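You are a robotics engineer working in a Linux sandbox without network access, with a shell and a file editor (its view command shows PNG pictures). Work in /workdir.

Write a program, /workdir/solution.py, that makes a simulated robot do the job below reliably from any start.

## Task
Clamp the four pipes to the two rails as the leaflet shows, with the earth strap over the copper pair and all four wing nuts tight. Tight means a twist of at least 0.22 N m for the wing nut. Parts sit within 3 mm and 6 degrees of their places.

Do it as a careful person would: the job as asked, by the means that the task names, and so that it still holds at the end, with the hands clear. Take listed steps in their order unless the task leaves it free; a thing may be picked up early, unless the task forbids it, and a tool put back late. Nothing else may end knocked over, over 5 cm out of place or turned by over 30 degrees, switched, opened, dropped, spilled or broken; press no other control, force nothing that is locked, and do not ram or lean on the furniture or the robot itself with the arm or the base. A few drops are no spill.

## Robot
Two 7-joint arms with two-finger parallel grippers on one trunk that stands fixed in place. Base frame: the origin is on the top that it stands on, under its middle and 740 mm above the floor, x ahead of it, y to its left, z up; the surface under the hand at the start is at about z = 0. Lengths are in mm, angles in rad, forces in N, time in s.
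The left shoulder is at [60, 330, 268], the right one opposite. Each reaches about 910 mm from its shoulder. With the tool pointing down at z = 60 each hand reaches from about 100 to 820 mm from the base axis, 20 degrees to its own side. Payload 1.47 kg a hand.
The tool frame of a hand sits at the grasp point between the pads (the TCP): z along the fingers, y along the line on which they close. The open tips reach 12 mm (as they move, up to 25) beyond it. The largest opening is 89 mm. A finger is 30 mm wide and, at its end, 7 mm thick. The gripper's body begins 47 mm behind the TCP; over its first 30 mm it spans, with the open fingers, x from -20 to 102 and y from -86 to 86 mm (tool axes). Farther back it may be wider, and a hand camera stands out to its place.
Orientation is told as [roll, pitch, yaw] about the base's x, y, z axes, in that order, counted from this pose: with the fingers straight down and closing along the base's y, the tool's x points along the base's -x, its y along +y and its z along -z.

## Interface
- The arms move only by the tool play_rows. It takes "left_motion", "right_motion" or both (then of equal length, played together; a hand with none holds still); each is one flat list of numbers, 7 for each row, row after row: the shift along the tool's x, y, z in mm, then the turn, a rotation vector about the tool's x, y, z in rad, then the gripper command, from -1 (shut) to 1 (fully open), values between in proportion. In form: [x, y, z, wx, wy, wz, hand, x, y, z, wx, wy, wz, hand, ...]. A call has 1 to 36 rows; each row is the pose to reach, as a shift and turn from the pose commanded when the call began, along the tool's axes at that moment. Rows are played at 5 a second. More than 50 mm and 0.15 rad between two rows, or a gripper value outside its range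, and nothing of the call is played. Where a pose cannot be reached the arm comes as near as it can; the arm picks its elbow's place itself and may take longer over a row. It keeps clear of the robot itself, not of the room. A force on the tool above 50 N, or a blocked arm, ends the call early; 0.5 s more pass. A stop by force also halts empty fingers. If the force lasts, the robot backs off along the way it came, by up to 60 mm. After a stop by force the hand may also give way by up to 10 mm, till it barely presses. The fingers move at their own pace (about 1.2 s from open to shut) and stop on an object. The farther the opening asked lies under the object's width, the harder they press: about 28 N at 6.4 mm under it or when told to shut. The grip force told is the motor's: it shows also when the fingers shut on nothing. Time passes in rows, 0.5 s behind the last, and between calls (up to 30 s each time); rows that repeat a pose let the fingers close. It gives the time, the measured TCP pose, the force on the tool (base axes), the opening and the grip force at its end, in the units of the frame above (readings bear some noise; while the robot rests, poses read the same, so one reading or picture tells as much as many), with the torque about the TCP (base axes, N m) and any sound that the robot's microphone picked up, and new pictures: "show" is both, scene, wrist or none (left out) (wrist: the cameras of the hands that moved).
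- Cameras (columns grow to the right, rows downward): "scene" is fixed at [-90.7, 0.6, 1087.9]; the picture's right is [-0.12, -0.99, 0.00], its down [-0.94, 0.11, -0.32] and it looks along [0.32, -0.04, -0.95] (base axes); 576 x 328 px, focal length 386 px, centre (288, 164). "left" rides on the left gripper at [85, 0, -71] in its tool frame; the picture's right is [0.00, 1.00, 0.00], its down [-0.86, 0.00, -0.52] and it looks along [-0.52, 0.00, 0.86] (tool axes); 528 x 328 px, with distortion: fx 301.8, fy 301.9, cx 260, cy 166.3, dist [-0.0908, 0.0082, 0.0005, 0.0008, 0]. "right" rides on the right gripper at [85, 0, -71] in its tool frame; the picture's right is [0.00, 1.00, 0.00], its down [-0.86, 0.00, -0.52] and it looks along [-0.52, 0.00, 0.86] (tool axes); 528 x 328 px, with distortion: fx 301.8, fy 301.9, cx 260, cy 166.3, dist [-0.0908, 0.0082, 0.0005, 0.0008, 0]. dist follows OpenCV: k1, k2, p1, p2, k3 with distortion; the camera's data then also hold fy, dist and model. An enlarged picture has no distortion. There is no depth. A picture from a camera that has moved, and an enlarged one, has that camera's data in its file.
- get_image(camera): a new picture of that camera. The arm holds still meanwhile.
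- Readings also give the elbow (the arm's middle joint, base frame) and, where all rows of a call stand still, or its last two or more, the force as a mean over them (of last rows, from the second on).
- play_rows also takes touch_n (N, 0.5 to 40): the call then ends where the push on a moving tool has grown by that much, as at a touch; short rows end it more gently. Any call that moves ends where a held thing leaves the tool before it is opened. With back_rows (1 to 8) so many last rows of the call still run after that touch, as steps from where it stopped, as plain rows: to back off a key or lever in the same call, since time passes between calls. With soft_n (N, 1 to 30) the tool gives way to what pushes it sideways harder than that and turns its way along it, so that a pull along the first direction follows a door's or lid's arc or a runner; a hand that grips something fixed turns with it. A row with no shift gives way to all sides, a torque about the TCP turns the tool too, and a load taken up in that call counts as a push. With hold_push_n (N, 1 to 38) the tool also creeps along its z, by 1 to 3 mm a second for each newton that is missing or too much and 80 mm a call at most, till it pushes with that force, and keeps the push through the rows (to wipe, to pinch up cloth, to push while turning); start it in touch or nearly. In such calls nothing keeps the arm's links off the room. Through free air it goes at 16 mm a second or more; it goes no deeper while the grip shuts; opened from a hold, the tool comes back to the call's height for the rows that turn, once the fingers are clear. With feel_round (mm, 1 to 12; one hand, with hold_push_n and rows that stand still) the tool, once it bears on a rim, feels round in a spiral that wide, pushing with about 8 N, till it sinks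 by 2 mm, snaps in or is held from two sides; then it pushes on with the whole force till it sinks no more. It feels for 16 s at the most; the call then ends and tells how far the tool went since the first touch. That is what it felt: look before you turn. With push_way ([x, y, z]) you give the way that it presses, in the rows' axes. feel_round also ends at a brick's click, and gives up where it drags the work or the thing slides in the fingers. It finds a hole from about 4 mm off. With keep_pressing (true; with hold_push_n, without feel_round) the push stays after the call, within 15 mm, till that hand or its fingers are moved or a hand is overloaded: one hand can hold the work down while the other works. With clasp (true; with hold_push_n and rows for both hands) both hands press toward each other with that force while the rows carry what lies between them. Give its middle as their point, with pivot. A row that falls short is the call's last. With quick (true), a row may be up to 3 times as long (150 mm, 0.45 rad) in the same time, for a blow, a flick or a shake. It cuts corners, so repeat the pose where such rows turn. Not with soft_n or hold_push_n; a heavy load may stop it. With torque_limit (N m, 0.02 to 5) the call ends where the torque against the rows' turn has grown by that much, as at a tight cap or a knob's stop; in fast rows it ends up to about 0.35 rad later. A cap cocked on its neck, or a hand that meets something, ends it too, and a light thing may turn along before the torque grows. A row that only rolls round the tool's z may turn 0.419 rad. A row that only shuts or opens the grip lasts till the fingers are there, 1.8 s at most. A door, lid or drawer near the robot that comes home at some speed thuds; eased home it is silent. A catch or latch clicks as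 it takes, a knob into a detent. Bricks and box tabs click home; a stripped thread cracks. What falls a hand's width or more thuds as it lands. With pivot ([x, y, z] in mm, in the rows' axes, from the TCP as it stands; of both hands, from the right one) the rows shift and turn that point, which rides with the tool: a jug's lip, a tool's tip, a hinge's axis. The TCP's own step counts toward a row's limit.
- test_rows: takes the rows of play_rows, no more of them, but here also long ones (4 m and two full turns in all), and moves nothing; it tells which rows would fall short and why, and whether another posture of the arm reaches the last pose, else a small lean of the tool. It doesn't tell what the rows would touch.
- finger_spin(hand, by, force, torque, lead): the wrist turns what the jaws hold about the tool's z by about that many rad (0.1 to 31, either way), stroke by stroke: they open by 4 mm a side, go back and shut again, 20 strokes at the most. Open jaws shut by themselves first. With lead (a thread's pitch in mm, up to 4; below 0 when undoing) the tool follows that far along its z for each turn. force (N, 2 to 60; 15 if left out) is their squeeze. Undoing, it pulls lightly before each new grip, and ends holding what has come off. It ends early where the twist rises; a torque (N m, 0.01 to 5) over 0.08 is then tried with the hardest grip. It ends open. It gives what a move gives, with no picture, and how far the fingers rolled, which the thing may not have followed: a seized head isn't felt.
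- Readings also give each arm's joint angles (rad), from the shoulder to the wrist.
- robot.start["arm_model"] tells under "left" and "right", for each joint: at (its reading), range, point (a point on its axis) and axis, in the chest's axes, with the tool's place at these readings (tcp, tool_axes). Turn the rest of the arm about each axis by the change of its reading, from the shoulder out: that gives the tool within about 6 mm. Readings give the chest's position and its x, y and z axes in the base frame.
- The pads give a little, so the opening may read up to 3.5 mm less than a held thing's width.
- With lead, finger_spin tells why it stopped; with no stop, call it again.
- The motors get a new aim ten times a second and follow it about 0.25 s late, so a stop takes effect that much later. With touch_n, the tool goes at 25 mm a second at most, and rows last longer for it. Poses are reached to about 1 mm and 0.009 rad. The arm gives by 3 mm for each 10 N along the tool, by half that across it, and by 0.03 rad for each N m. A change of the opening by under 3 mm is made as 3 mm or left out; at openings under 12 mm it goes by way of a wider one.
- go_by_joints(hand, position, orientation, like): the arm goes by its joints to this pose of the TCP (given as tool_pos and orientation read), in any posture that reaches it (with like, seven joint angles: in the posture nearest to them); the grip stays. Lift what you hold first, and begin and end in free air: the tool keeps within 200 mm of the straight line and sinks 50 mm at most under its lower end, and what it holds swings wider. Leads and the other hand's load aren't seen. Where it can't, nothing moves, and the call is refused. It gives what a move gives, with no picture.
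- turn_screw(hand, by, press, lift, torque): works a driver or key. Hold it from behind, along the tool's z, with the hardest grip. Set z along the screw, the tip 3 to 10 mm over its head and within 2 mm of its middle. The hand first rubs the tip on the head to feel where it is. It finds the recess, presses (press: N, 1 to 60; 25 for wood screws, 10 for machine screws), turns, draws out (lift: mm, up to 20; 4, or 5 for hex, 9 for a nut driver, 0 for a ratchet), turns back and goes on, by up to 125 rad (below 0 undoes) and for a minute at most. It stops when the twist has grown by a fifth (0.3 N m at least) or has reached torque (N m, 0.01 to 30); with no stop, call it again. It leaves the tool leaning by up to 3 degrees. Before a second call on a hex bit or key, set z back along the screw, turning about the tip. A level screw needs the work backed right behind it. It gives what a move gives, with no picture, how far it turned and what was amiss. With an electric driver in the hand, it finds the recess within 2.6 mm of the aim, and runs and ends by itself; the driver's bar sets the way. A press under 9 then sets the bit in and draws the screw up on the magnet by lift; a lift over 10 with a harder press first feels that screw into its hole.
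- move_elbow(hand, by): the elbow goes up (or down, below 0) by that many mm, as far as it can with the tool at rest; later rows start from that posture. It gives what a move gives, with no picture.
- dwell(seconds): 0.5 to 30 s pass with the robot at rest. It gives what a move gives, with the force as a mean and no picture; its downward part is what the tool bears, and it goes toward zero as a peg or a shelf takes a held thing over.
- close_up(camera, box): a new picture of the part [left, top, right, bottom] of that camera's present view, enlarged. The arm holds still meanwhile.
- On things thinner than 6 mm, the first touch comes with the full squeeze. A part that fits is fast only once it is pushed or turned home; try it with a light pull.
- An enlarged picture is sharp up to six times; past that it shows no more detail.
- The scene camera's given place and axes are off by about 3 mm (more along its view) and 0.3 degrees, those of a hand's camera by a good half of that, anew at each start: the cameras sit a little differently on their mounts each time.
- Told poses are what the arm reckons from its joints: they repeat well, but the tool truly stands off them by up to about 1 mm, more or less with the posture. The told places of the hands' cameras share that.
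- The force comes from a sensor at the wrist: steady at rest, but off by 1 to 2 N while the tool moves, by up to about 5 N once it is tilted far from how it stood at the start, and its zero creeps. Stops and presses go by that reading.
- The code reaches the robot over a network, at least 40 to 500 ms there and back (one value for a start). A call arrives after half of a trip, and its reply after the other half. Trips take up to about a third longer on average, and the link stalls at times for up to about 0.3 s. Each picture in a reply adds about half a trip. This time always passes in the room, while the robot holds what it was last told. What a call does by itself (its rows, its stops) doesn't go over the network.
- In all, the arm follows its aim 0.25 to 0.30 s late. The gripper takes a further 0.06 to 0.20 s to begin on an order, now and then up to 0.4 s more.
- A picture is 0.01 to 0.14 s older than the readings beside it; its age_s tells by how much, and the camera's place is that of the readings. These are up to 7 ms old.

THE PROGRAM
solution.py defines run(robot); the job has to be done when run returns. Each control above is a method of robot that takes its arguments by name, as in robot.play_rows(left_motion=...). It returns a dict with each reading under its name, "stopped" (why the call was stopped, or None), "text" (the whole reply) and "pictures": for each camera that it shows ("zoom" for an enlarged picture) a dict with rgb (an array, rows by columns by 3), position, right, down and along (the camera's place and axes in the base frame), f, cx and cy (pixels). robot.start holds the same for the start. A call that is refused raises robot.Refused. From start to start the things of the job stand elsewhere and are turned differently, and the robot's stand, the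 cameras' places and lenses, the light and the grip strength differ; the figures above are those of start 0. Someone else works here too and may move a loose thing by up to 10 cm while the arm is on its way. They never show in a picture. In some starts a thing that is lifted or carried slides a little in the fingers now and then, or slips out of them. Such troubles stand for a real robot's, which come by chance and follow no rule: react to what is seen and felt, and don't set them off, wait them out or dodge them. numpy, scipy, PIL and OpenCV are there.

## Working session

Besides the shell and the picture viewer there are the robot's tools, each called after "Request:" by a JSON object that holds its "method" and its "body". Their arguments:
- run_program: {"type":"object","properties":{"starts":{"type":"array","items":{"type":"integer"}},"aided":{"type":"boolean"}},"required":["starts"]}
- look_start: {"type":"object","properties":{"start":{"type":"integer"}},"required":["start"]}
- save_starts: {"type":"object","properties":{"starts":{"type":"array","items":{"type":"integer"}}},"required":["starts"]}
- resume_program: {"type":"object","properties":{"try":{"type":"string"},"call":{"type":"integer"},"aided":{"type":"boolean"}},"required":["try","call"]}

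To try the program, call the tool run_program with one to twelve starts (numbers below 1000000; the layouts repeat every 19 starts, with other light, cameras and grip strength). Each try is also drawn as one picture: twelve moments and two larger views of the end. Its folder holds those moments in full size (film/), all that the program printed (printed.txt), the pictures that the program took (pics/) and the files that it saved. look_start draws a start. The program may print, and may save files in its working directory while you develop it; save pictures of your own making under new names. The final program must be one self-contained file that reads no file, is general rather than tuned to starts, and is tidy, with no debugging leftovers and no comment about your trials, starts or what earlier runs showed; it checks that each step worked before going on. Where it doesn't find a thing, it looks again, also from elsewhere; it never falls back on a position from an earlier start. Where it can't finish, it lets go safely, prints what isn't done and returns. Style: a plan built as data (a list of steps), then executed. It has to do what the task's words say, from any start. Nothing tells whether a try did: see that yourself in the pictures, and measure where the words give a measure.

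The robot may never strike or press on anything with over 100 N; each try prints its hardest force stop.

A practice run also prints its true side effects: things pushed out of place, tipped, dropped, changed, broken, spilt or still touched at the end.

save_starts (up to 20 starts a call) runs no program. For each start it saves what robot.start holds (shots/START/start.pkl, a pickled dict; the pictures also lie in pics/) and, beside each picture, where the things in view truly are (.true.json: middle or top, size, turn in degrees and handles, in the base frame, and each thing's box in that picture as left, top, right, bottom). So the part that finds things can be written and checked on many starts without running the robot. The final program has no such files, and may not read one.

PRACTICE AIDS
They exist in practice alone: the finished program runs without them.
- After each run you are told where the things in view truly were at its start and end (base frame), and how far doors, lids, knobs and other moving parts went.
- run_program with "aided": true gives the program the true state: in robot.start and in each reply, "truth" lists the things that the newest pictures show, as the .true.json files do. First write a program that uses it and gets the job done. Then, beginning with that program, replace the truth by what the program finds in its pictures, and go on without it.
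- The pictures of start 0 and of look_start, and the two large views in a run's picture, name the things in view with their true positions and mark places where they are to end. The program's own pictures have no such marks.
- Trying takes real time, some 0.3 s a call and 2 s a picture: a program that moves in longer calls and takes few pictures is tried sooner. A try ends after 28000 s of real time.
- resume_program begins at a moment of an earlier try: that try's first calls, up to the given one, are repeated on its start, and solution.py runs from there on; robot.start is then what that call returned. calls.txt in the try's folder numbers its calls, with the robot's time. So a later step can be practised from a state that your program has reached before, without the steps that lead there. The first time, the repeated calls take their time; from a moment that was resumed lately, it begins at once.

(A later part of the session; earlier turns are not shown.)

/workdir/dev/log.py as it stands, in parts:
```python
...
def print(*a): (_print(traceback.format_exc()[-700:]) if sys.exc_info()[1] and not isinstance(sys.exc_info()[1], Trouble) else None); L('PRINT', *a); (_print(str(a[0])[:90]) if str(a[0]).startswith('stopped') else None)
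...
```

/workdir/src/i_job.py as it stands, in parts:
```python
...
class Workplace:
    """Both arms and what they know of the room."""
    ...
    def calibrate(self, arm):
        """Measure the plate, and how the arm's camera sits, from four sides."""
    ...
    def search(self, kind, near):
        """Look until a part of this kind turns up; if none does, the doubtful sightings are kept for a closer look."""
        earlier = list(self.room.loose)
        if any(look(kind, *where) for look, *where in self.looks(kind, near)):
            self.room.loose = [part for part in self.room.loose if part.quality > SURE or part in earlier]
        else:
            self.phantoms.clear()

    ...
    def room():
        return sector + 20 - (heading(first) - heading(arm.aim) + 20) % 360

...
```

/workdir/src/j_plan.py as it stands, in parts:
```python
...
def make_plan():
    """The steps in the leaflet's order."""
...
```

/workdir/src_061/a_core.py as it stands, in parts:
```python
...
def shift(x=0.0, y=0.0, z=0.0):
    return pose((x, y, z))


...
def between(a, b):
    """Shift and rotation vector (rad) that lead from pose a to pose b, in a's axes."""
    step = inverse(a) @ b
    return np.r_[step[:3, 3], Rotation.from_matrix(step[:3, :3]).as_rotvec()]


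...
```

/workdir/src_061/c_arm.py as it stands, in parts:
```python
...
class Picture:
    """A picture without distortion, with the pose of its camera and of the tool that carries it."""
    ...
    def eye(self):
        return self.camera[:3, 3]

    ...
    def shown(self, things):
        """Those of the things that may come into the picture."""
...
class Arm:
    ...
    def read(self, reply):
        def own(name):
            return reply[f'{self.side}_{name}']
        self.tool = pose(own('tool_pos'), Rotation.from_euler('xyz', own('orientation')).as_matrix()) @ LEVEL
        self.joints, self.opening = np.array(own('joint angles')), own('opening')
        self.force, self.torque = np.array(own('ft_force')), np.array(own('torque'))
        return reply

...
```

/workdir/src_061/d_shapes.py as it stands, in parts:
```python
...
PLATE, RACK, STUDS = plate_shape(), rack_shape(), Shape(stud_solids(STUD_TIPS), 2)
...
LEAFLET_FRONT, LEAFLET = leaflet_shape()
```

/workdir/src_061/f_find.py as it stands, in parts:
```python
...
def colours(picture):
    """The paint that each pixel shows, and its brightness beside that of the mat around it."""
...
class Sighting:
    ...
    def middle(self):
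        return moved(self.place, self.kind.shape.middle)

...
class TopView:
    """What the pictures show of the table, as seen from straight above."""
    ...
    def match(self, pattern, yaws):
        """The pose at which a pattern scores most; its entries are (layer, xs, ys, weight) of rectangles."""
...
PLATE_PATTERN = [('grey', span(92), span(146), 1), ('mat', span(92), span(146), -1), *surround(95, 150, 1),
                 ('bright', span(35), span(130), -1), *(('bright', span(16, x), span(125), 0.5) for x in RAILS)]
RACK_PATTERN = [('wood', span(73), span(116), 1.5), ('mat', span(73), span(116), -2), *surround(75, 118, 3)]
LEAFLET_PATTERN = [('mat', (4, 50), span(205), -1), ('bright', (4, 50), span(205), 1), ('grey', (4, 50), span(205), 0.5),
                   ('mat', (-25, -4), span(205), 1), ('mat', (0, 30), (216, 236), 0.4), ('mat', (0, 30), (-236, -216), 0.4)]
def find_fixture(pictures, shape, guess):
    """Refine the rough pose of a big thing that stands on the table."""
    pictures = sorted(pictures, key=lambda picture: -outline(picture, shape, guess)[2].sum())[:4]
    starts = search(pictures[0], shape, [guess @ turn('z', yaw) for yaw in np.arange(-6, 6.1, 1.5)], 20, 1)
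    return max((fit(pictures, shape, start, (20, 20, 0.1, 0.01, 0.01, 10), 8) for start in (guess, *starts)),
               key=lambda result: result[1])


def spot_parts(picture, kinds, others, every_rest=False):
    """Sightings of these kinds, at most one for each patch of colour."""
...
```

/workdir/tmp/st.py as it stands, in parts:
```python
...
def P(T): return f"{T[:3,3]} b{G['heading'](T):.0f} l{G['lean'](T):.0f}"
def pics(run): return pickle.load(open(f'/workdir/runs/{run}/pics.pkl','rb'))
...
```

View /workdir/tmp/a.png

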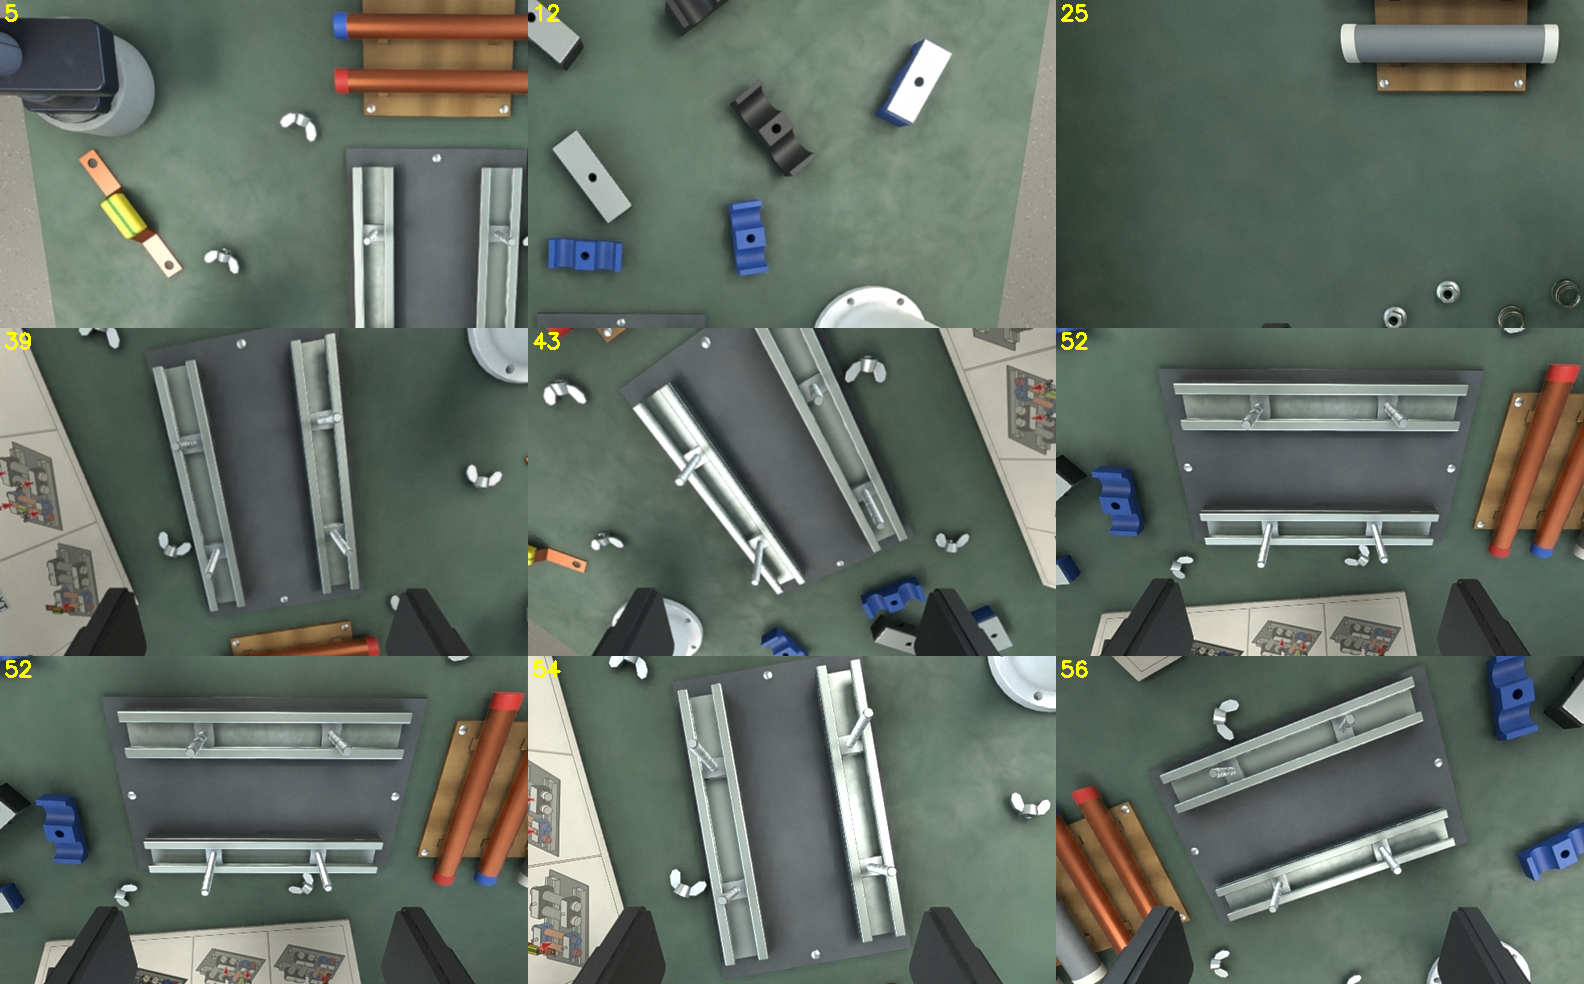

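```bash
cd /workdir && cat src/f_find.py; sed -n 1,40p src/d_shapes.py
```

```text
# ---------------------------------------------------------------------------------------------
# Finding things
# ---------------------------------------------------------------------------------------------


def colours(picture):
    """The paint that each pixel shows, and its brightness beside that of the mat around it."""
    if not hasattr(picture, 'paints'):
        red, green, blue = np.moveaxis(np.log(cv2.GaussianBlur(picture.rgb.astype(np.float32), (0, 0), 1) + 6), 2, 0)
        warm, cool = red - green, blue - green
        likely = (0.6 * warm + 0.4 * cool < -0.085) & (np.abs(warm + 0.22) < 0.15) & (np.abs(cool + 0.08) < 0.13)
        if likely.mean() > 0.05:
            warm, cool = warm - np.median(warm[likely]) - 0.21, cool - np.median(cool[likely]) - 0.08
        near = cv2.GaussianBlur(cv2.resize(np.dstack([green * likely, likely]).astype(np.float32), None,
                                           fx=0.125, fy=0.125, interpolation=cv2.INTER_AREA), (0, 0), 4)
        overall = np.median(green[likely] if likely.any() else green)
        picture.brightness = green - cv2.resize((near[..., 0] + 0.01 * overall) / (near[..., 1] + 0.01), picture.size)
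        needed = np.interp(picture.brightness, (-0.45, -0.2, 0.2, 0.4, 0.6), (0.1, 0.075, 0.075, 0.11, 0.2))
        picture.paints = np.select(
            [(cool > 0.22) & (warm < -0.08), (warm > 0.65) & (cool > -0.24), (cool < -0.6) & (warm < 0.15),
             (warm > 0.08) & (cool < -0.2), -0.6 * warm - 0.4 * cool > needed, picture.brightness < -0.15],
            [BLUE, RED, YELLOW, COPPER, MAT, DARK], METAL).astype(np.uint8)
    return picture.paints


def grown(mask, pixels):
    size = 2 * int(round(abs(pixels))) + 1
    change = cv2.dilate if pixels > 0 else cv2.erode
    return change(mask.astype(np.uint8), cv2.getStructuringElement(cv2.MORPH_ELLIPSE, (size, size))) > 0


def edge_distances(picture):
    """For eight directions, the distance from each pixel to the nearest edge that faces that way."""
    if not hasattr(picture, 'distances'):
        xx, xy, yy = np.moveaxis(edge_tensor(picture), 2, 0)
        angle, size = 0.5 * np.arctan2(2 * xy, xx - yy), np.minimum(np.sqrt(xx + yy) / picture.grain, 300) * 100
        edges = cv2.Canny((size * np.cos(angle)).astype(np.int16), (size * np.sin(angle)).astype(np.int16),
                          250, 450, L2gradient=True) > 0
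        picture.distances = np.array([
            cv2.distanceTransform((~(edges & (np.abs(np.sin(angle - i * np.pi / 8)) < 0.36))).astype(np.uint8),
                                  cv2.DIST_L2, 3) for i in range(8)])
    return picture.distances


def templates(picture, shape, places, count):
    """So many outline points of the shape in each pose, and which way their edges face in the picture."""
    shown = shape.facing(moved(np.linalg.inv(places), picture.eye[None])[:, 0]) * shape.weights
    picks = np.array([np.searchsorted(row, (np.arange(count) + 0.5) / count * row[-1]) for row in np.cumsum(shown, 1)])
    points = moved(places, shape.points[picks])
    normals = image_normals(picture, points, shape.tangents[picks] @ places[:, :3, :3].transpose(0, 2, 1))
    return points, np.round(np.arctan2(normals[..., 1], normals[..., 0]) * 8 / np.pi).astype(int) % 8


def search(picture, shape, places, radius, count=2):
    """Slide the poses over the table by up to radius; the few that lie best on the picture's edges."""
    places, maps = np.array(places), edge_distances(picture)
    points, sectors = templates(picture, shape, places, 70)
    middles = moved(places, shape.middle[None])[:, 0]
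    scale = picture.focal / picture.local(middles)[:, 2].mean()
    step = max(1.0, shape.radius / 30, 1 / scale)
    offsets = np.array([(x, y, 0) for x, y in product(np.arange(-radius, radius + 0.01, step), repeat=2)])
    slides = picture.pixels(middles[:, None] + offsets) - picture.pixels(middles)[:, None]
    pixels = np.clip(picture.pixels(points)[:, None] + slides[:, :, None] + 0.5, 0, picture.size - 1).astype(np.int32)
    scores = np.maximum(0, 1 - maps[sectors[:, None], pixels[..., 1], pixels[..., 0]] / (2.2 * step * scale)).mean(2)
    best = []
    for _ in range(count):
        i, j = np.unravel_index(scores.argmax(), scores.shape)
        best.append(shift(*offsets[j]) @ places[i])
        scores[np.einsum('nij,ij->n', places[:, :3, :3], places[i, :3, :3]) > 2.9] = -1
    return best


HEAP_REACH = 60


def search_heap(pictures, kind, spot, space):
    """Poses, in any turn and at any height around the spot, that lie best on the edges in several pictures."""
    shape, spacing = kind.shape, np.clip(340 / kind.shape.radius, 3.5, 18)
    step = np.clip(shape.radius / 20, 1.7, 4)
    angles = list(product(np.arange(0, 360, 18 if kind not in PIPES else 360), 1.4 * spacing * np.arange(-3, 4),
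                          np.arange(0, 180, spacing)))
    turns = np.array([pose(axes=axes) for axes in Rotation.from_euler('xyz', angles, degrees=True).as_matrix()])
    turns = turns @ shift(*-shape.middle)
    half, rim, thin = int(HEAP_REACH / step), int(1.3 * shape.radius / step), (shape.high - shape.low).min() / 2
    line = step * np.arange(-half - rim, half + rim + 1)
    grid = spot + np.dstack([*np.meshgrid(line, line, indexing='ij'), np.zeros((len(line),) * 2)])
    inner, stencils, found = grid[rim:-rim, rim:-rim], [], []
    for picture in pictures:
        points, sectors = templates(picture, shape, shift(*spot) @ turns, 42)
        cells = np.round((picture.at_height(picture.pixels(points), spot[2]) - spot)[..., :2] / step).astype(int)
        stencils.append(np.dstack([sectors, np.clip(cells, -rim, rim) + rim]).transpose(1, 2, 0))
    for level in range(12, 100, 20):
        scores = []
        for picture, stencil in zip(pictures, stencils):
            pixels = picture.pixels(grid + (0, 0, level - spot[2]))
            gaps = np.array([sample(layer + 1, pixels) for layer in edge_distances(picture)]) - 1
            near = np.clip(6.5 - 6 * gaps * picture.local(spot)[2] / picture.focal / (1.7 * step), 0, 6) * (gaps >= 0)
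            windows = np.lib.stride_tricks.sliding_window_view(near.astype(np.uint8), inner.shape[:2], (1, 2))
            scores.append(sum(windows[sector, i, j] for sector, i, j in stencil))
        for height in level + np.arange(-8, 9, 4):
            slants = [np.round((spot - p.eye)[:2] * (level - height) / (p.eye[2] - height) / step) for p in pictures]
            total = sum(np.roll(score, slant.astype(int), (1, 2)).astype(np.int16) for score, slant in zip(scores, slants))
            best = total.max(0) * (height > space.lowest(inner, 24) + thin - 6) * (
                height < space.ground(inner, 0.8 * shape.radius) + thin + 14)
            for i, j in np.argwhere((best == cv2.dilate(best.astype(np.int16), np.ones((7, 7)))) & (best > 0)):
                found.append((best[i, j], shift(*inner[i, j, :2], height) @ turns[total[:, i, j].argmax()]))
    return [place for _, place in sorted(found, key=lambda option: -option[0])]


def likeness(picture, shape, place, others=()):
    """How well the colours inside and around the shape's outline agree with it, from 0 to 1."""
    paints, faces = colours(picture), shape.draw(picture, place)
    scale = picture.focal / picture.local(moved(place, shape.middle))[2]
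    known = np.zeros(faces.shape, bool)
    for other in (fingers(picture), *others):
        known |= picture.cover(*other) >= 0
    inside = grown(faces >= 0, -max(1, 0.7 * scale)) & (picture.cover(*fingers(picture)) < 0)
    around = grown(faces >= 0, 2 + 4 * scale) & ~grown(faces >= 0, 2 + scale) & ~known
    if not inside.any():
        return 0.0
    credit = np.eye(8)
    credit[METAL, [DARK, MAT]], credit[DARK, [METAL, MAT]], credit[BLUE, DARK] = (0.5, 0.3), (0.6, 0.3), 0.3
    credit[OTHER, [DARK, METAL]], credit[YELLOW, MAT] = 1, 1
    normals, ray = shape.normals @ place[:3, :3].T, unit(moved(place, shape.middle) - picture.eye)
    mirrors_mat = (shape.paints == METAL) & (ray[2] - 2 * (normals @ ray) * normals[:, 2] < -0.1)
    credits = np.where(mirrors_mat[:, None], np.maximum(credit[METAL], 0.9 * np.isin(range(8), (MAT, DARK))),
                       credit[shape.paints])
    spill = np.isin(paints[around], shape.paints).sum() / (around.sum() + 20)
    framed = picture.contains(picture.pixels(moved(place, shape.points)), 2).mean()
    return float(credits[faces[inside], paints[inside]].mean() * (1 - spill) * framed)


SURE, DOUBTFUL = 0.55, 0.3


@dataclass(eq=False)
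class Sighting:
    kind: Kind
    place: np.ndarray
    quality: float
    perched: bool = False

    @property
    def middle(self):
        return moved(self.place, self.kind.shape.middle)

    def reaches(self, other, margin):
        """Whether it comes within the margin of the box around the other."""
        points, shape = moved(inverse(other.place) @ self.place, self.kind.shape.points), other.kind.shape
        return np.all((points > shape.low - margin) & (points < shape.high + margin), 1).any()

    def clashes(self, other):
        """Whether only one of the two sightings is to be believed."""
        margin = 8 if (self.quality > SURE) != (other.quality > SURE) else -4
        return np.linalg.norm(self.middle - other.middle) < 18 or self.reaches(other, margin) or other.reaches(self, margin)


def sight(picture, kind, spot, radius, rests, others=()):
    """The best match of a kind whose anchor lies near the spot, which is a point on the ground."""
    anchor = kind.shape.middle if kind.anchor is None else kind.anchor
    found = []
    for index in rests:
        rest = kind.resting(index)
        rest = shift(*-moved(rest, anchor)[:2]) @ rest
        yaws = np.arange(0, 360, np.clip(200 / kind.shape.radius, 2, 8))
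        if kind.anchor is None and abs(rest[2, 2]) > 0.99:
            yaws = yaws[yaws < 180]
        for start in search(picture, kind.shape, [shift(*spot) @ turn('z', yaw) @ rest for yaw in yaws], radius):
            place, borne = fit([picture], kind.shape, start, (5, 5, 0.3, 0.3, 0.3, 5), 2.0, others=others)
            found.append(Sighting(kind, place, borne * likeness(picture, kind.shape, place, others)))
    return max(found, key=lambda sighting: sighting.quality)


def sight_perched(pictures, kind, spot, room):
    """The best match of a kind that lies anyhow on or between other things, from pictures taken from several sides."""
    shape, space, others = kind.shape, room.space(), pictures[0].shown(room.things())

    def refit(place):
        for _ in range(2):
            place, borne = fit(pictures, shape, place, (3, 3, 3, 12, 12, 12), 3, others=others)
        alike = np.mean([likeness(picture, shape, place, others) for picture in pictures])
        return Sighting(kind, place, borne * min(1, alike / 0.6) * (space.sunk(shape, place) < 0.25), perched=True)
    starts = [start for start in search_heap(pictures, kind, spot, space) if space.sunk(shape, start) < 0.4]
    best = max(map(refit, starts[:16] or [shift(*spot)]), key=lambda sighting: sighting.quality)
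    tipped = [best.place @ shift(*shape.middle) @ turn(axis, angle / shape.radius) @ shift(*-shape.middle)
              for axis, angle in product('xyz', (-450, 450))]
    return max([best, *map(refit, tipped)], key=lambda sighting: sighting.quality)


def patches(picture, paint, others):
    """Pixel and area (mm2) of each patch of that paint which lies free and isn't one of the other things."""
    paints = colours(picture)
    known, mask = np.zeros(paints.shape, bool), paints == paint
    for shape, place in others:
        covered = picture.cover(shape, place) >= 0
        known |= covered
        if paint in shape.paints or (paint in (DARK, METAL) and shape is not RACK):
            mask &= ~grown(covered, 1)
    mask = grown(grown(mask, -1), 1)
    count, labels, boxes, middles = cv2.connectedComponentsWithStats(mask.astype(np.uint8))
    for i in range(1, count):
        ray = picture.rays(middles[i])
        if ray[2] > -0.3 or boxes[i, 4] < 12:
            continue
        size = (12 - picture.eye[2]) / ray[2] / picture.focal
        around = grown(labels == i, 12 / size) & ~grown(labels == i, 4 / size)
        if ((paints == MAT) | known)[around].mean() > 0.3:
            yield middles[i], boxes[i, 4] * size ** 2 / -ray[2]


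class TopView:
    """What the pictures show of the table, as seen from straight above."""
    CELL, CORNER, CELLS = 4, np.array([-120, -1100]), (225, 550)

    def __init__(self, pictures, known=()):
        self.shares, self.brightness = np.zeros((*self.CELLS, 8), np.float32), np.zeros(self.CELLS, np.float32)
        self.bare = np.zeros(self.CELLS, bool)
        for picture in pictures:
            self.add(picture, known)

    def add(self, picture, known):
        rows, columns = np.indices(self.CELLS)
        points = np.dstack([rows * self.CELL + self.CORNER[0], columns * self.CELL + self.CORNER[1], 0 * rows])
        pixels = np.round(picture.pixels(points)).astype(int)
        seen = picture.contains(pixels) & (picture.local(points)[..., 2] > 0)
        u, v = pixels[seen].T
        weight = unit(picture.eye - points[seen])[:, 2] ** 12
        self.shares[rows[seen], columns[seen], colours(picture)[v, u]] += weight
        self.brightness[seen] += weight * picture.brightness[v, u]
        covered = sum((picture.cover(*thing) >= 0 for thing in picture.shown(known)), colours(picture) == MAT)
        self.bare[seen] |= covered[v, u]

    def clutter(self, tallest):
        """Heights to reckon with where the mat didn't show: the wider a patch, the taller the thing may be."""
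        strange = grown(grown(grown((self.shares.sum(2) > 0) & ~self.bare, -1), 4), -3)
        strange[:(130 - self.CORNER[0]) // self.CELL] = False
        depth = cv2.distanceTransform(strange.astype(np.uint8), cv2.DIST_L2, 3) * self.CELL
        return np.minimum(tallest, 20 + 3 * depth) * strange

    def match(self, pattern, yaws):
        """The pose at which a pattern scores most; its entries are (layer, xs, ys, weight) of rectangles."""
        total = self.shares.sum(2) + 1e-6
        layers = {'mat': self.bare, 'wood': self.shares[..., COPPER] / total, 'bright': self.brightness / total,
                  'grey': (self.shares[..., DARK] + self.shares[..., METAL]) / total}
        best = -np.inf, None
        for yaw in yaws:
            kernels = {name: np.zeros((121, 121), np.float32) for name, *_ in pattern}
            for name, xs, ys, weight in pattern:
                corners = moved(turn('z', yaw), rectangle(xs, ys, 0))[:, 1::-1] / self.CELL + 60
                patch = cv2.fillPoly(np.zeros((121, 121), np.float32), [np.round(corners).astype(np.int32)], 1)
                kernels[name] += patch * weight / patch.sum()
            score = sum(cv2.filter2D(layers[name].astype(np.float32), -1, kernel, borderType=cv2.BORDER_CONSTANT)
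                        for name, kernel in kernels.items())
            cell = np.array(np.unravel_index(score.argmax(), score.shape))
            if score.max() > best[0]:
                best = score.max(), shift(*(cell * self.CELL + self.CORNER)) @ turn('z', yaw)
        return best[1]


def surround(half_x, half_y, weight):
    return [('mat', xs, ys, weight / 4) for xs, ys in (
        ((half_x + 4, half_x + 20), span(half_y)), ((-half_x - 20, -half_x - 4), span(half_y)),
        (span(half_x), (half_y + 4, half_y + 20)), (span(half_x), (-half_y - 20, -half_y - 4)))]


PLATE_PATTERN = [('grey', span(92), span(146), 1), ('mat', span(92), span(146), -1), *surround(95, 150, 1),
                 ('bright', span(35), span(130), -1), *(('bright', span(16, x), span(125), 0.5) for x in RAILS)]
RACK_PATTERN = [('wood', span(73), span(116), 1.5), ('mat', span(73), span(116), -2), *surround(75, 118, 3)]
LEAFLET_PATTERN = [('mat', (4, 50), span(205), -1), ('bright', (4, 50), span(205), 1), ('grey', (4, 50), span(205), 0.5),
                   ('mat', (-25, -4), span(205), 1), ('mat', (0, 30), (216, 236), 0.4), ('mat', (0, 30), (-236, -216), 0.4)]


def find_fixture(pictures, shape, guess):
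    """Refine the rough pose of a big thing that stands on the table."""
    pictures = sorted(pictures, key=lambda picture: -outline(picture, shape, guess)[2].sum())[:4]
    starts = search(pictures[0], shape, [guess @ turn('z', yaw) for yaw in np.arange(-6, 6.1, 1.5)], 20, 1)
    return max((fit(pictures, shape, start, (20, 20, 0.1, 0.01, 0.01, 10), 8) for start in (guess, *starts)),
               key=lambda result: result[1])


def spot_parts(picture, kinds, others, every_rest=False):
    """Sightings of these kinds, at most one for each patch of colour."""
    found = []
    for paint in (YELLOW, RED, METAL, BLUE, DARK, COPPER):
        tried = [kind for kind in kinds if paint == kind.patch[0] or (every_rest and paint in kind.shape.paints)]
        for pixel, area in patches(picture, paint, others) if tried else ():
            if any(picture.cover(s.kind.shape, s.place)[int(pixel[1]), int(pixel[0])] >= 0
                   for s in found if s.quality > SURE):
                continue
            options = []
            for kind in tried:
                usual = paint == kind.patch[0] and kind.patch[1] < area < kind.patch[2]
                if usual or (every_rest and kind.patch[1] / 3 < area < kind.patch[2] * 1.5):
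                    spot = picture.at_height(pixel, 0.7 * kind.shape.high[2] + 4 * (kind is WASTE_PIPE))
                    rests = range(len(kind.rests)) if every_rest else (0,)
                    options.append(sight(picture, kind, (*spot[:2], kind.ground), 14, rests, others))
            found += sorted(options, key=lambda sighting: -sighting.quality)[:1]
    return found


def vanished(picture, part):
    """Whether the picture shows the bare mat where the part was, and round about."""
    if not picture.contains(picture.pixels(part.middle), 10):
        return False
    drawn = part.kind.shape.draw(picture, part.place) >= 0
    around = grown(drawn, 8 * picture.focal / picture.local(part.middle)[2])
    return drawn.any() and (colours(picture)[around] != MAT).sum() < 0.2 * drawn.sum()


def settled(kind, place):
    """The pose in which a part comes to rest on the table when it is let go in this one."""
    rests = [kind.resting(index) @ turn('z', twin) for index in range(len(kind.rests)) for twin in (0, 180)]
    rest = max(rests, key=lambda rest: rest[2, :3] @ place[2, :3])
    spin = place[:3, :3] @ rest[:3, :3].T
    yaw = np.degrees(np.arctan2(spin[1, 0] - spin[0, 1], spin[0, 0] + spin[1, 1]))
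    return shift(*moved(place, kind.shape.middle)[:2]) @ turn('z', yaw) @ rest


# ---------------------------------------------------------------------------------------------
# Shapes of the things
# ---------------------------------------------------------------------------------------------

MAT, BLUE, DARK, METAL, COPPER, YELLOW, RED, OTHER = range(8)


@dataclass
class Solid:
    faces: list
    paint: int
    outlined: bool = True


def loft(rings, paint, outlined=True):
    """The closed body through equally long rings of corners."""
    rings = np.array(rings, float)
    faces = [rings[0][::-1], rings[-1]]
    for low, high in zip(rings, rings[1:]):
        faces += [np.array([low[i - 1], low[i], high[i], high[i - 1]]) for i in range(len(low))]
    if sum(face[0] @ area_vector(face) for face in faces) < 0:
        faces = [face[::-1] for face in faces]
    return Solid(faces, paint, outlined)


def area_vector(face):
    return np.cross(face, np.roll(face, -1, 0)).sum(0) / 2


def prism(outline, width, paint):
    """An outline in x and z, drawn out along y."""
    return loft([[(x, y, z) for x, z in outline] for y in (-width / 2, width / 2)], paint)


def rectangle(xs, ys, z):
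    return np.array([(xs[0], ys[0], z), (xs[1], ys[0], z), (xs[1], ys[1], z), (xs[0], ys[1], z)], float)


def block(xs, ys, zs, paint, outlined=True):
    return loft([rectangle(xs, ys, z) for z in zs], paint, outlined)
```

```bash
cd /workdir/tmp && cat > sv.py <<'E'
"""offline survey replay"""
from st import *
import re
def load(run,noise=None):
    ps=pics(run); t=open(f'/workdir/runs/{run}/log.txt').read()
    nr=int(re.search(r'\|(\d+)\] cal right',t)[1]); nl=int(re.search(r'\|(\d+)\] cal left',t)[1])
    ps=[p for p in ps if p['n']<=nl]
    def mk(p):
        q=Picture(p['pic'],p['opening'])
        if noise: q.told=q.camera=q.told@noise[p['side']]
        q.side=p['side']; return q
    f0=ps[0]['pic']['f']
    sweep=[mk(p) for p in ps if abs(p['pic']['f']-f0)<5]
    cal={s:[mk(p) for p in ps if abs(p['pic']['f']-f0)>=5 and p['side']==s] for s in ('right','left')}
    return sweep,cal
def workplace():
    class Fake: start=pickle.load(open(f'/workdir/shots/0/start.pkl','rb'))
    return Workplace(Fake,[st.kind for st in make_plan() if st.fetch])
def six(T): v=between(np.eye(4),T); return np.r_[v[:3],np.degrees(v[3:])].round(2).tolist()
E
cat > t42.py <<'E'
from sv import *
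sweep,cal=load(sys.argv[1])
print(len(sweep),{k:len(v) for k,v in cal.items()})
table=TopView(sweep)
found=[find_fixture(sweep,shape,table.match(pattern,yaws)) for shape,pattern,yaws in ((PLATE, PLATE_PATTERN, range(-90, 90, 5)), (RACK, RACK_PATTERN, range(-90, 90, 5)),(LEAFLET_FRONT, LEAFLET_PATTERN, range(-45, 45, 3)))]
for T,b in found: print(P(T),round(b,2))
for side in cal:
    for dy in (0,3,6):
        m,pl,b=calibrate(cal[side],PLATE,shift(0,dy)@found[0][0]); print(side,dy,six(m),P(pl),round(b,2))
place=workplace(); (plate,_),(rack,_),(leaflet,_)=found
place.room.fixtures += [(RACK, rack), (LEAFLET, leaflet), (PLATE, plate)]
for p in sweep:
    s=spot_parts(p,set(place.kinds),p.shown(place.room.fixtures))
    print(p.side,[(x.kind.name,x.middle[:2].round().tolist(),round(x.quality,2)) for x in s])
pal=np.array([(0,120,0),(255,0,0),(40,40,40),(200,200,200),(30,120,220),(0,255,255),(0,0,255),(255,0,255)],np.uint8)
ims=[np.vstack([sweep[i].rgb[:,:,::-1],pal[colours(sweep[i])]]) for i in (0,2,5)]
cv2.imwrite('a.png',np.hstack(ims))
E
python3 t42.py 063_start128
```

```text
20 {'right': 4, 'left': 4}
[ 343.3 -215.3   -0.2] b-0 l180 0.95
[529.7 761.4  -0. ] b-0 l180 0.44
[ 539.1 -300.9   -0. ] b5 l180 0.86
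right 0 [0.74, -1.69, -0.76, 0.18, 0.08, 0.02] [ 343.2 -213.2   -0.2] b-0 l180 0.59
right 3 [0.33, -1.79, -0.76, 0.21, 0.04, 0.01] [ 342.8 -212.3   -0.2] b-0 l180 0.58
right 6 [0.41, -1.94, -0.82, 0.16, 0.05, 0.01] [ 342.9 -208.3   -0.2] b-0 l180 0.6
left 0 [-0.43, 0.17, 0.54, -0.03, -0.02, 0.02] [ 341.1 -215.8    0.2] b-0 l180 0.75
left 3 [-0.51, 0.22, 0.5, -0.02, -0.01, 0.03] [ 341.1 -209.1    0.2] b-0 l180 0.92
left 6 [-0.51, 0.22, 0.5, -0.02, -0.01, 0.03] [ 341.1 -209.1    0.2] b-0 l180 0.92
right [('earth strap', [15.0, -136.0], np.float64(0.63)), ('hot pipe', [343.0, -3.0], np.float64(0.27)), ('wing nut', [7.0, -45.0], np.float64(0.27)), ('wing nut', [279.0, -24.0], np.float64(0.15)), ('wing nut', [417.0, -16.0], np.float64(0.1)), ('wing nut', [203.0, -42.0], np.float64(0.85)), ('wing nut', [423.0, -177.0], np.float64(0.28)), ('wing nut', [113.0, -183.0], np.float64(0.83)), ('cold pipe', [343.0, 48.0], np.float64(0.26)), ('cold pipe', [-85.0, -52.0], np.float64(0.0))]
right [('hot pipe', [343.0, -3.0], np.float64(0.36)), ('hot pipe', [343.0, -3.0], np.float64(0.36)), ('wing nut', [279.0, -24.0], np.float64(0.13)), ('wing nut', [398.0, -27.0], np.float64(0.12)), ('wing nut', [203.0, -43.0], np.float64(0.32)), ('wing nut', [457.0, -166.0], np.float64(0.9)), ('cold pipe', [343.0, 48.0], np.float64(0.38)), ('cold pipe', [343.0, 47.0], np.float64(0.39))]
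right [('earth strap', [17.0, -136.0], np.float64(0.45)), ('large top', [-67.0, -226.0], np.float64(0.15)), ('wing nut', [114.0, -184.0], np.float64(0.88)), ('wing nut', [88.0, -385.0], np.float64(0.19)), ('small top', [-85.0, -448.0], np.float64(0.13)), ('small saddle', [206.0, -447.0], np.float64(0.28)), ('small saddle', [380.0, -434.0], np.float64(0.93))]
right [('wing nut', [457.0, -166.0], np.float64(0.9)), ('wing nut', [473.0, -389.0], np.float64(0.85)), ('small saddle', [198.0, -429.0], np.float64(0.08)), ('small saddle', [380.0, -434.0], np.float64(0.93))]
right [('large top', [423.0, -654.0], np.float64(0.6)), ('small top', [475.0, -555.0], np.float64(0.89)), ('wing nut', [214.0, -585.0], np.float64(0.26)), ('large top', [367.0, -506.0], np.float64(0.87)), ('wing nut', [470.0, -380.0], np.float64(0.85)), ('small saddle', [204.0, -444.0], np.float64(0.49)), ('small saddle', [377.0, -425.0], np.float64(0.9)), ('large saddle', [261.0, -675.0], np.float64(0.18))]
right [('small top', [415.0, -649.0], np.float64(0.45)), ('small top', [46.0, -599.0], np.float64(0.91)), ('wing nut', [214.0, -585.0], np.float64(0.29)), ('wing nut', [187.0, -543.0], np.float64(0.3)), ('large top', [367.0, -506.0], np.float64(0.88)), ('wing nut', [172.0, -543.0], np.float64(0.3)), ('wing nut', [160.0, -523.0], np.float64(0.35)), ('small saddle', [204.0, -444.0], np.float64(0.92)), ('small saddle', [377.0, -425.0], np.float64(0.91)), ('large saddle', [265.0, -673.0], np.float64(0.14)), ('large saddle', [185.0, -554.0], np.float64(0.73))]
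right [('wing nut', [717.0, -815.0], np.float64(0.22)), ('wing nut', [216.0, -813.0], np.float64(0.33)), ('large top', [423.0, -655.0], np.float64(0.85)), ('wing nut', [216.0, -583.0], np.float64(0.35)), ('small top', [476.0, -555.0], np.float64(0.55)), ('cold pipe', [439.0, -507.0], np.float64(0.01)), ('large saddle', [591.0, -829.0], np.float64(0.06)), ('large saddle', [421.0, -829.0], np.float64(0.07)), ('large saddle', [249.0, -686.0], np.float64(0.88)), ('large saddle', [197.0, -561.0], np.float64(0.14))]
right [('wing nut', [305.0, -826.0], np.float64(0.12)), ('small top', [416.0, -648.0], np.float64(0.52)), ('wing nut', [277.0, -656.0], np.float64(0.25)), ('small top', [46.0, -600.0], np.float64(0.89)), ('large saddle', [384.0, -827.0], np.float64(0.05)), ('large saddle', [249.0, -686.0], np.float64(0.91)), ('large saddle', [186.0, -554.0], np.float64(0.56))]
right [('small top', [712.0, -825.0], np.float64(0.24)), ('wing nut', [238.0, -832.0], np.float64(0.25)), ('large saddle', [478.0, -823.0], np.float64(0.16))]
right [('wing nut', [224.0, -832.0], np.float64(0.27)), ('large saddle', [325.0, -822.0], np.float64(0.18)), ('large saddle', [174.0, -822.0], np.float64(0.19))]
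left [('hot pipe', [340.0, 4.0], np.float64(0.38)), ('hot pipe', [340.0, 4.0], np.float64(0.38)), ('wing nut', [301.0, -71.0], np.float64(0.1)), ('wing nut', [352.0, -64.0], np.float64(0.32)), ('wing nut', [204.0, -36.0], np.float64(0.15)), ('wing nut', [264.0, -22.0], np.float64(0.18)), ('wing nut', [394.0, -27.0], np.float64(0.17)), ('waste pipe', [340.0, 108.0], np.float64(0.97)), ('waste pipe', [340.0, 169.0], np.float64(0.98)), ('wing nut', [415.0, 196.0], np.float64(0.12)), ('wing nut', [276.0, 196.0], np.float64(0.13)), ('cold pipe', [340.0, 54.0], np.float64(0.39)), ('cold pipe', [340.0, 56.0], np.float64(0.28))]
left [('hot pipe', [339.0, 4.0], np.float64(0.27)), ('wing nut', [-27.0, -74.0], np.float64(0.2)), ('wing nut', [328.0, -57.0], np.float64(0.16)), ('wing nut', [199.0, -36.0], np.float64(0.8)), ('wing nut', [276.0, -17.0], np.float64(0.14)), ('wing nut', [394.0, -27.0], np.float64(0.19)), ('wing nut', [434.0, 55.0], np.float64(0.04)), ('wing nut', [-26.0, 37.0], np.float64(0.56)), ('waste pipe', [339.0, 108.0], np.float64(0.88)), ('waste pipe', [340.0, 169.0], np.float64(0.89)), ('wing nut', [415.0, 196.0], np.float64(0.11)), ('wing nut', [276.0, 200.0], np.float64(0.18)), ('cold pipe', [-91.0, 96.0], np.float64(0.01)), ('cold pipe', [340.0, 55.0], np.float64(0.24))]
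left [('waste pipe', [339.0, 169.0], np.float64(0.98)), ('wing nut', [414.0, 190.0], np.float64(0.19)), ('wing nut', [275.0, 195.0], np.float64(0.16)), ('wing nut', [349.0, 422.0], np.float64(0.39)), ('wing nut', [404.0, 450.0], np.float64(0.3))]
left [('large top', [-78.0, 224.0], np.float64(0.17)), ('waste pipe', [338.0, 169.0], np.float64(0.85)), ('wing nut', [414.0, 190.0], np.float64(0.22)), ('wing nut', [274.0, 194.0], np.float64(0.14)), ('wing nut', [346.0, 428.0], np.float64(0.34)), ('wing nut', [408.0, 453.0], np.float64(0.41))]
left [('wing nut', [351.0, 546.0], np.float64(0.32)), ('wing nut', [411.0, 515.0], np.float64(0.33)), ('wing nut', [345.0, 480.0], np.float64(0.37)), ('wing nut', [280.0, 447.0], np.float64(0.23)), ('wing nut', [410.0, 456.0], np.float64(0.39)), ('wing nut', [350.0, 430.0], np.float64(0.22))]
left [('wing nut', [351.0, 546.0], np.float64(0.35)), ('wing nut', [405.0, 509.0], np.float64(0.37)), ('wing nut', [349.0, 483.0], np.float64(0.35)), ('wing nut', [278.0, 449.0], np.float64(0.27)), ('wing nut', [402.0, 456.0], np.float64(0.34)), ('wing nut', [351.0, 422.0], np.float64(0.27)), ('wing nut', [789.0, 348.0], np.float64(0.02))]
left [('wing nut', [339.0, 538.0], np.float64(0.29))]
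left [('wing nut', [793.0, 558.0], np.float64(0.01)), ('wing nut', [339.0, 537.0], np.float64(0.22)), ('wing nut', [215.0, 546.0], np.float64(0.36))]
left [('waste pipe', [-92.0, 850.0], np.float64(0.36)), ('wing nut', [208.0, 1012.0], np.float64(0.15)), ('wing nut', [297.0, 1011.0], np.float64(0.12)), ('wing nut', [335.0, 1010.0], np.float64(0.22)), ('wing nut', [435.0, 995.0], np.float64(0.1))]
left [('wing nut', [296.0, 1012.0], np.float64(0.08)), ('wing nut', [335.0, 1010.0], np.float64(0.23)), ('wing nut', [437.0, 1009.0], np.float64(0.1)), ('wing nut', [783.0, 773.0], np.float64(0.06))]
```

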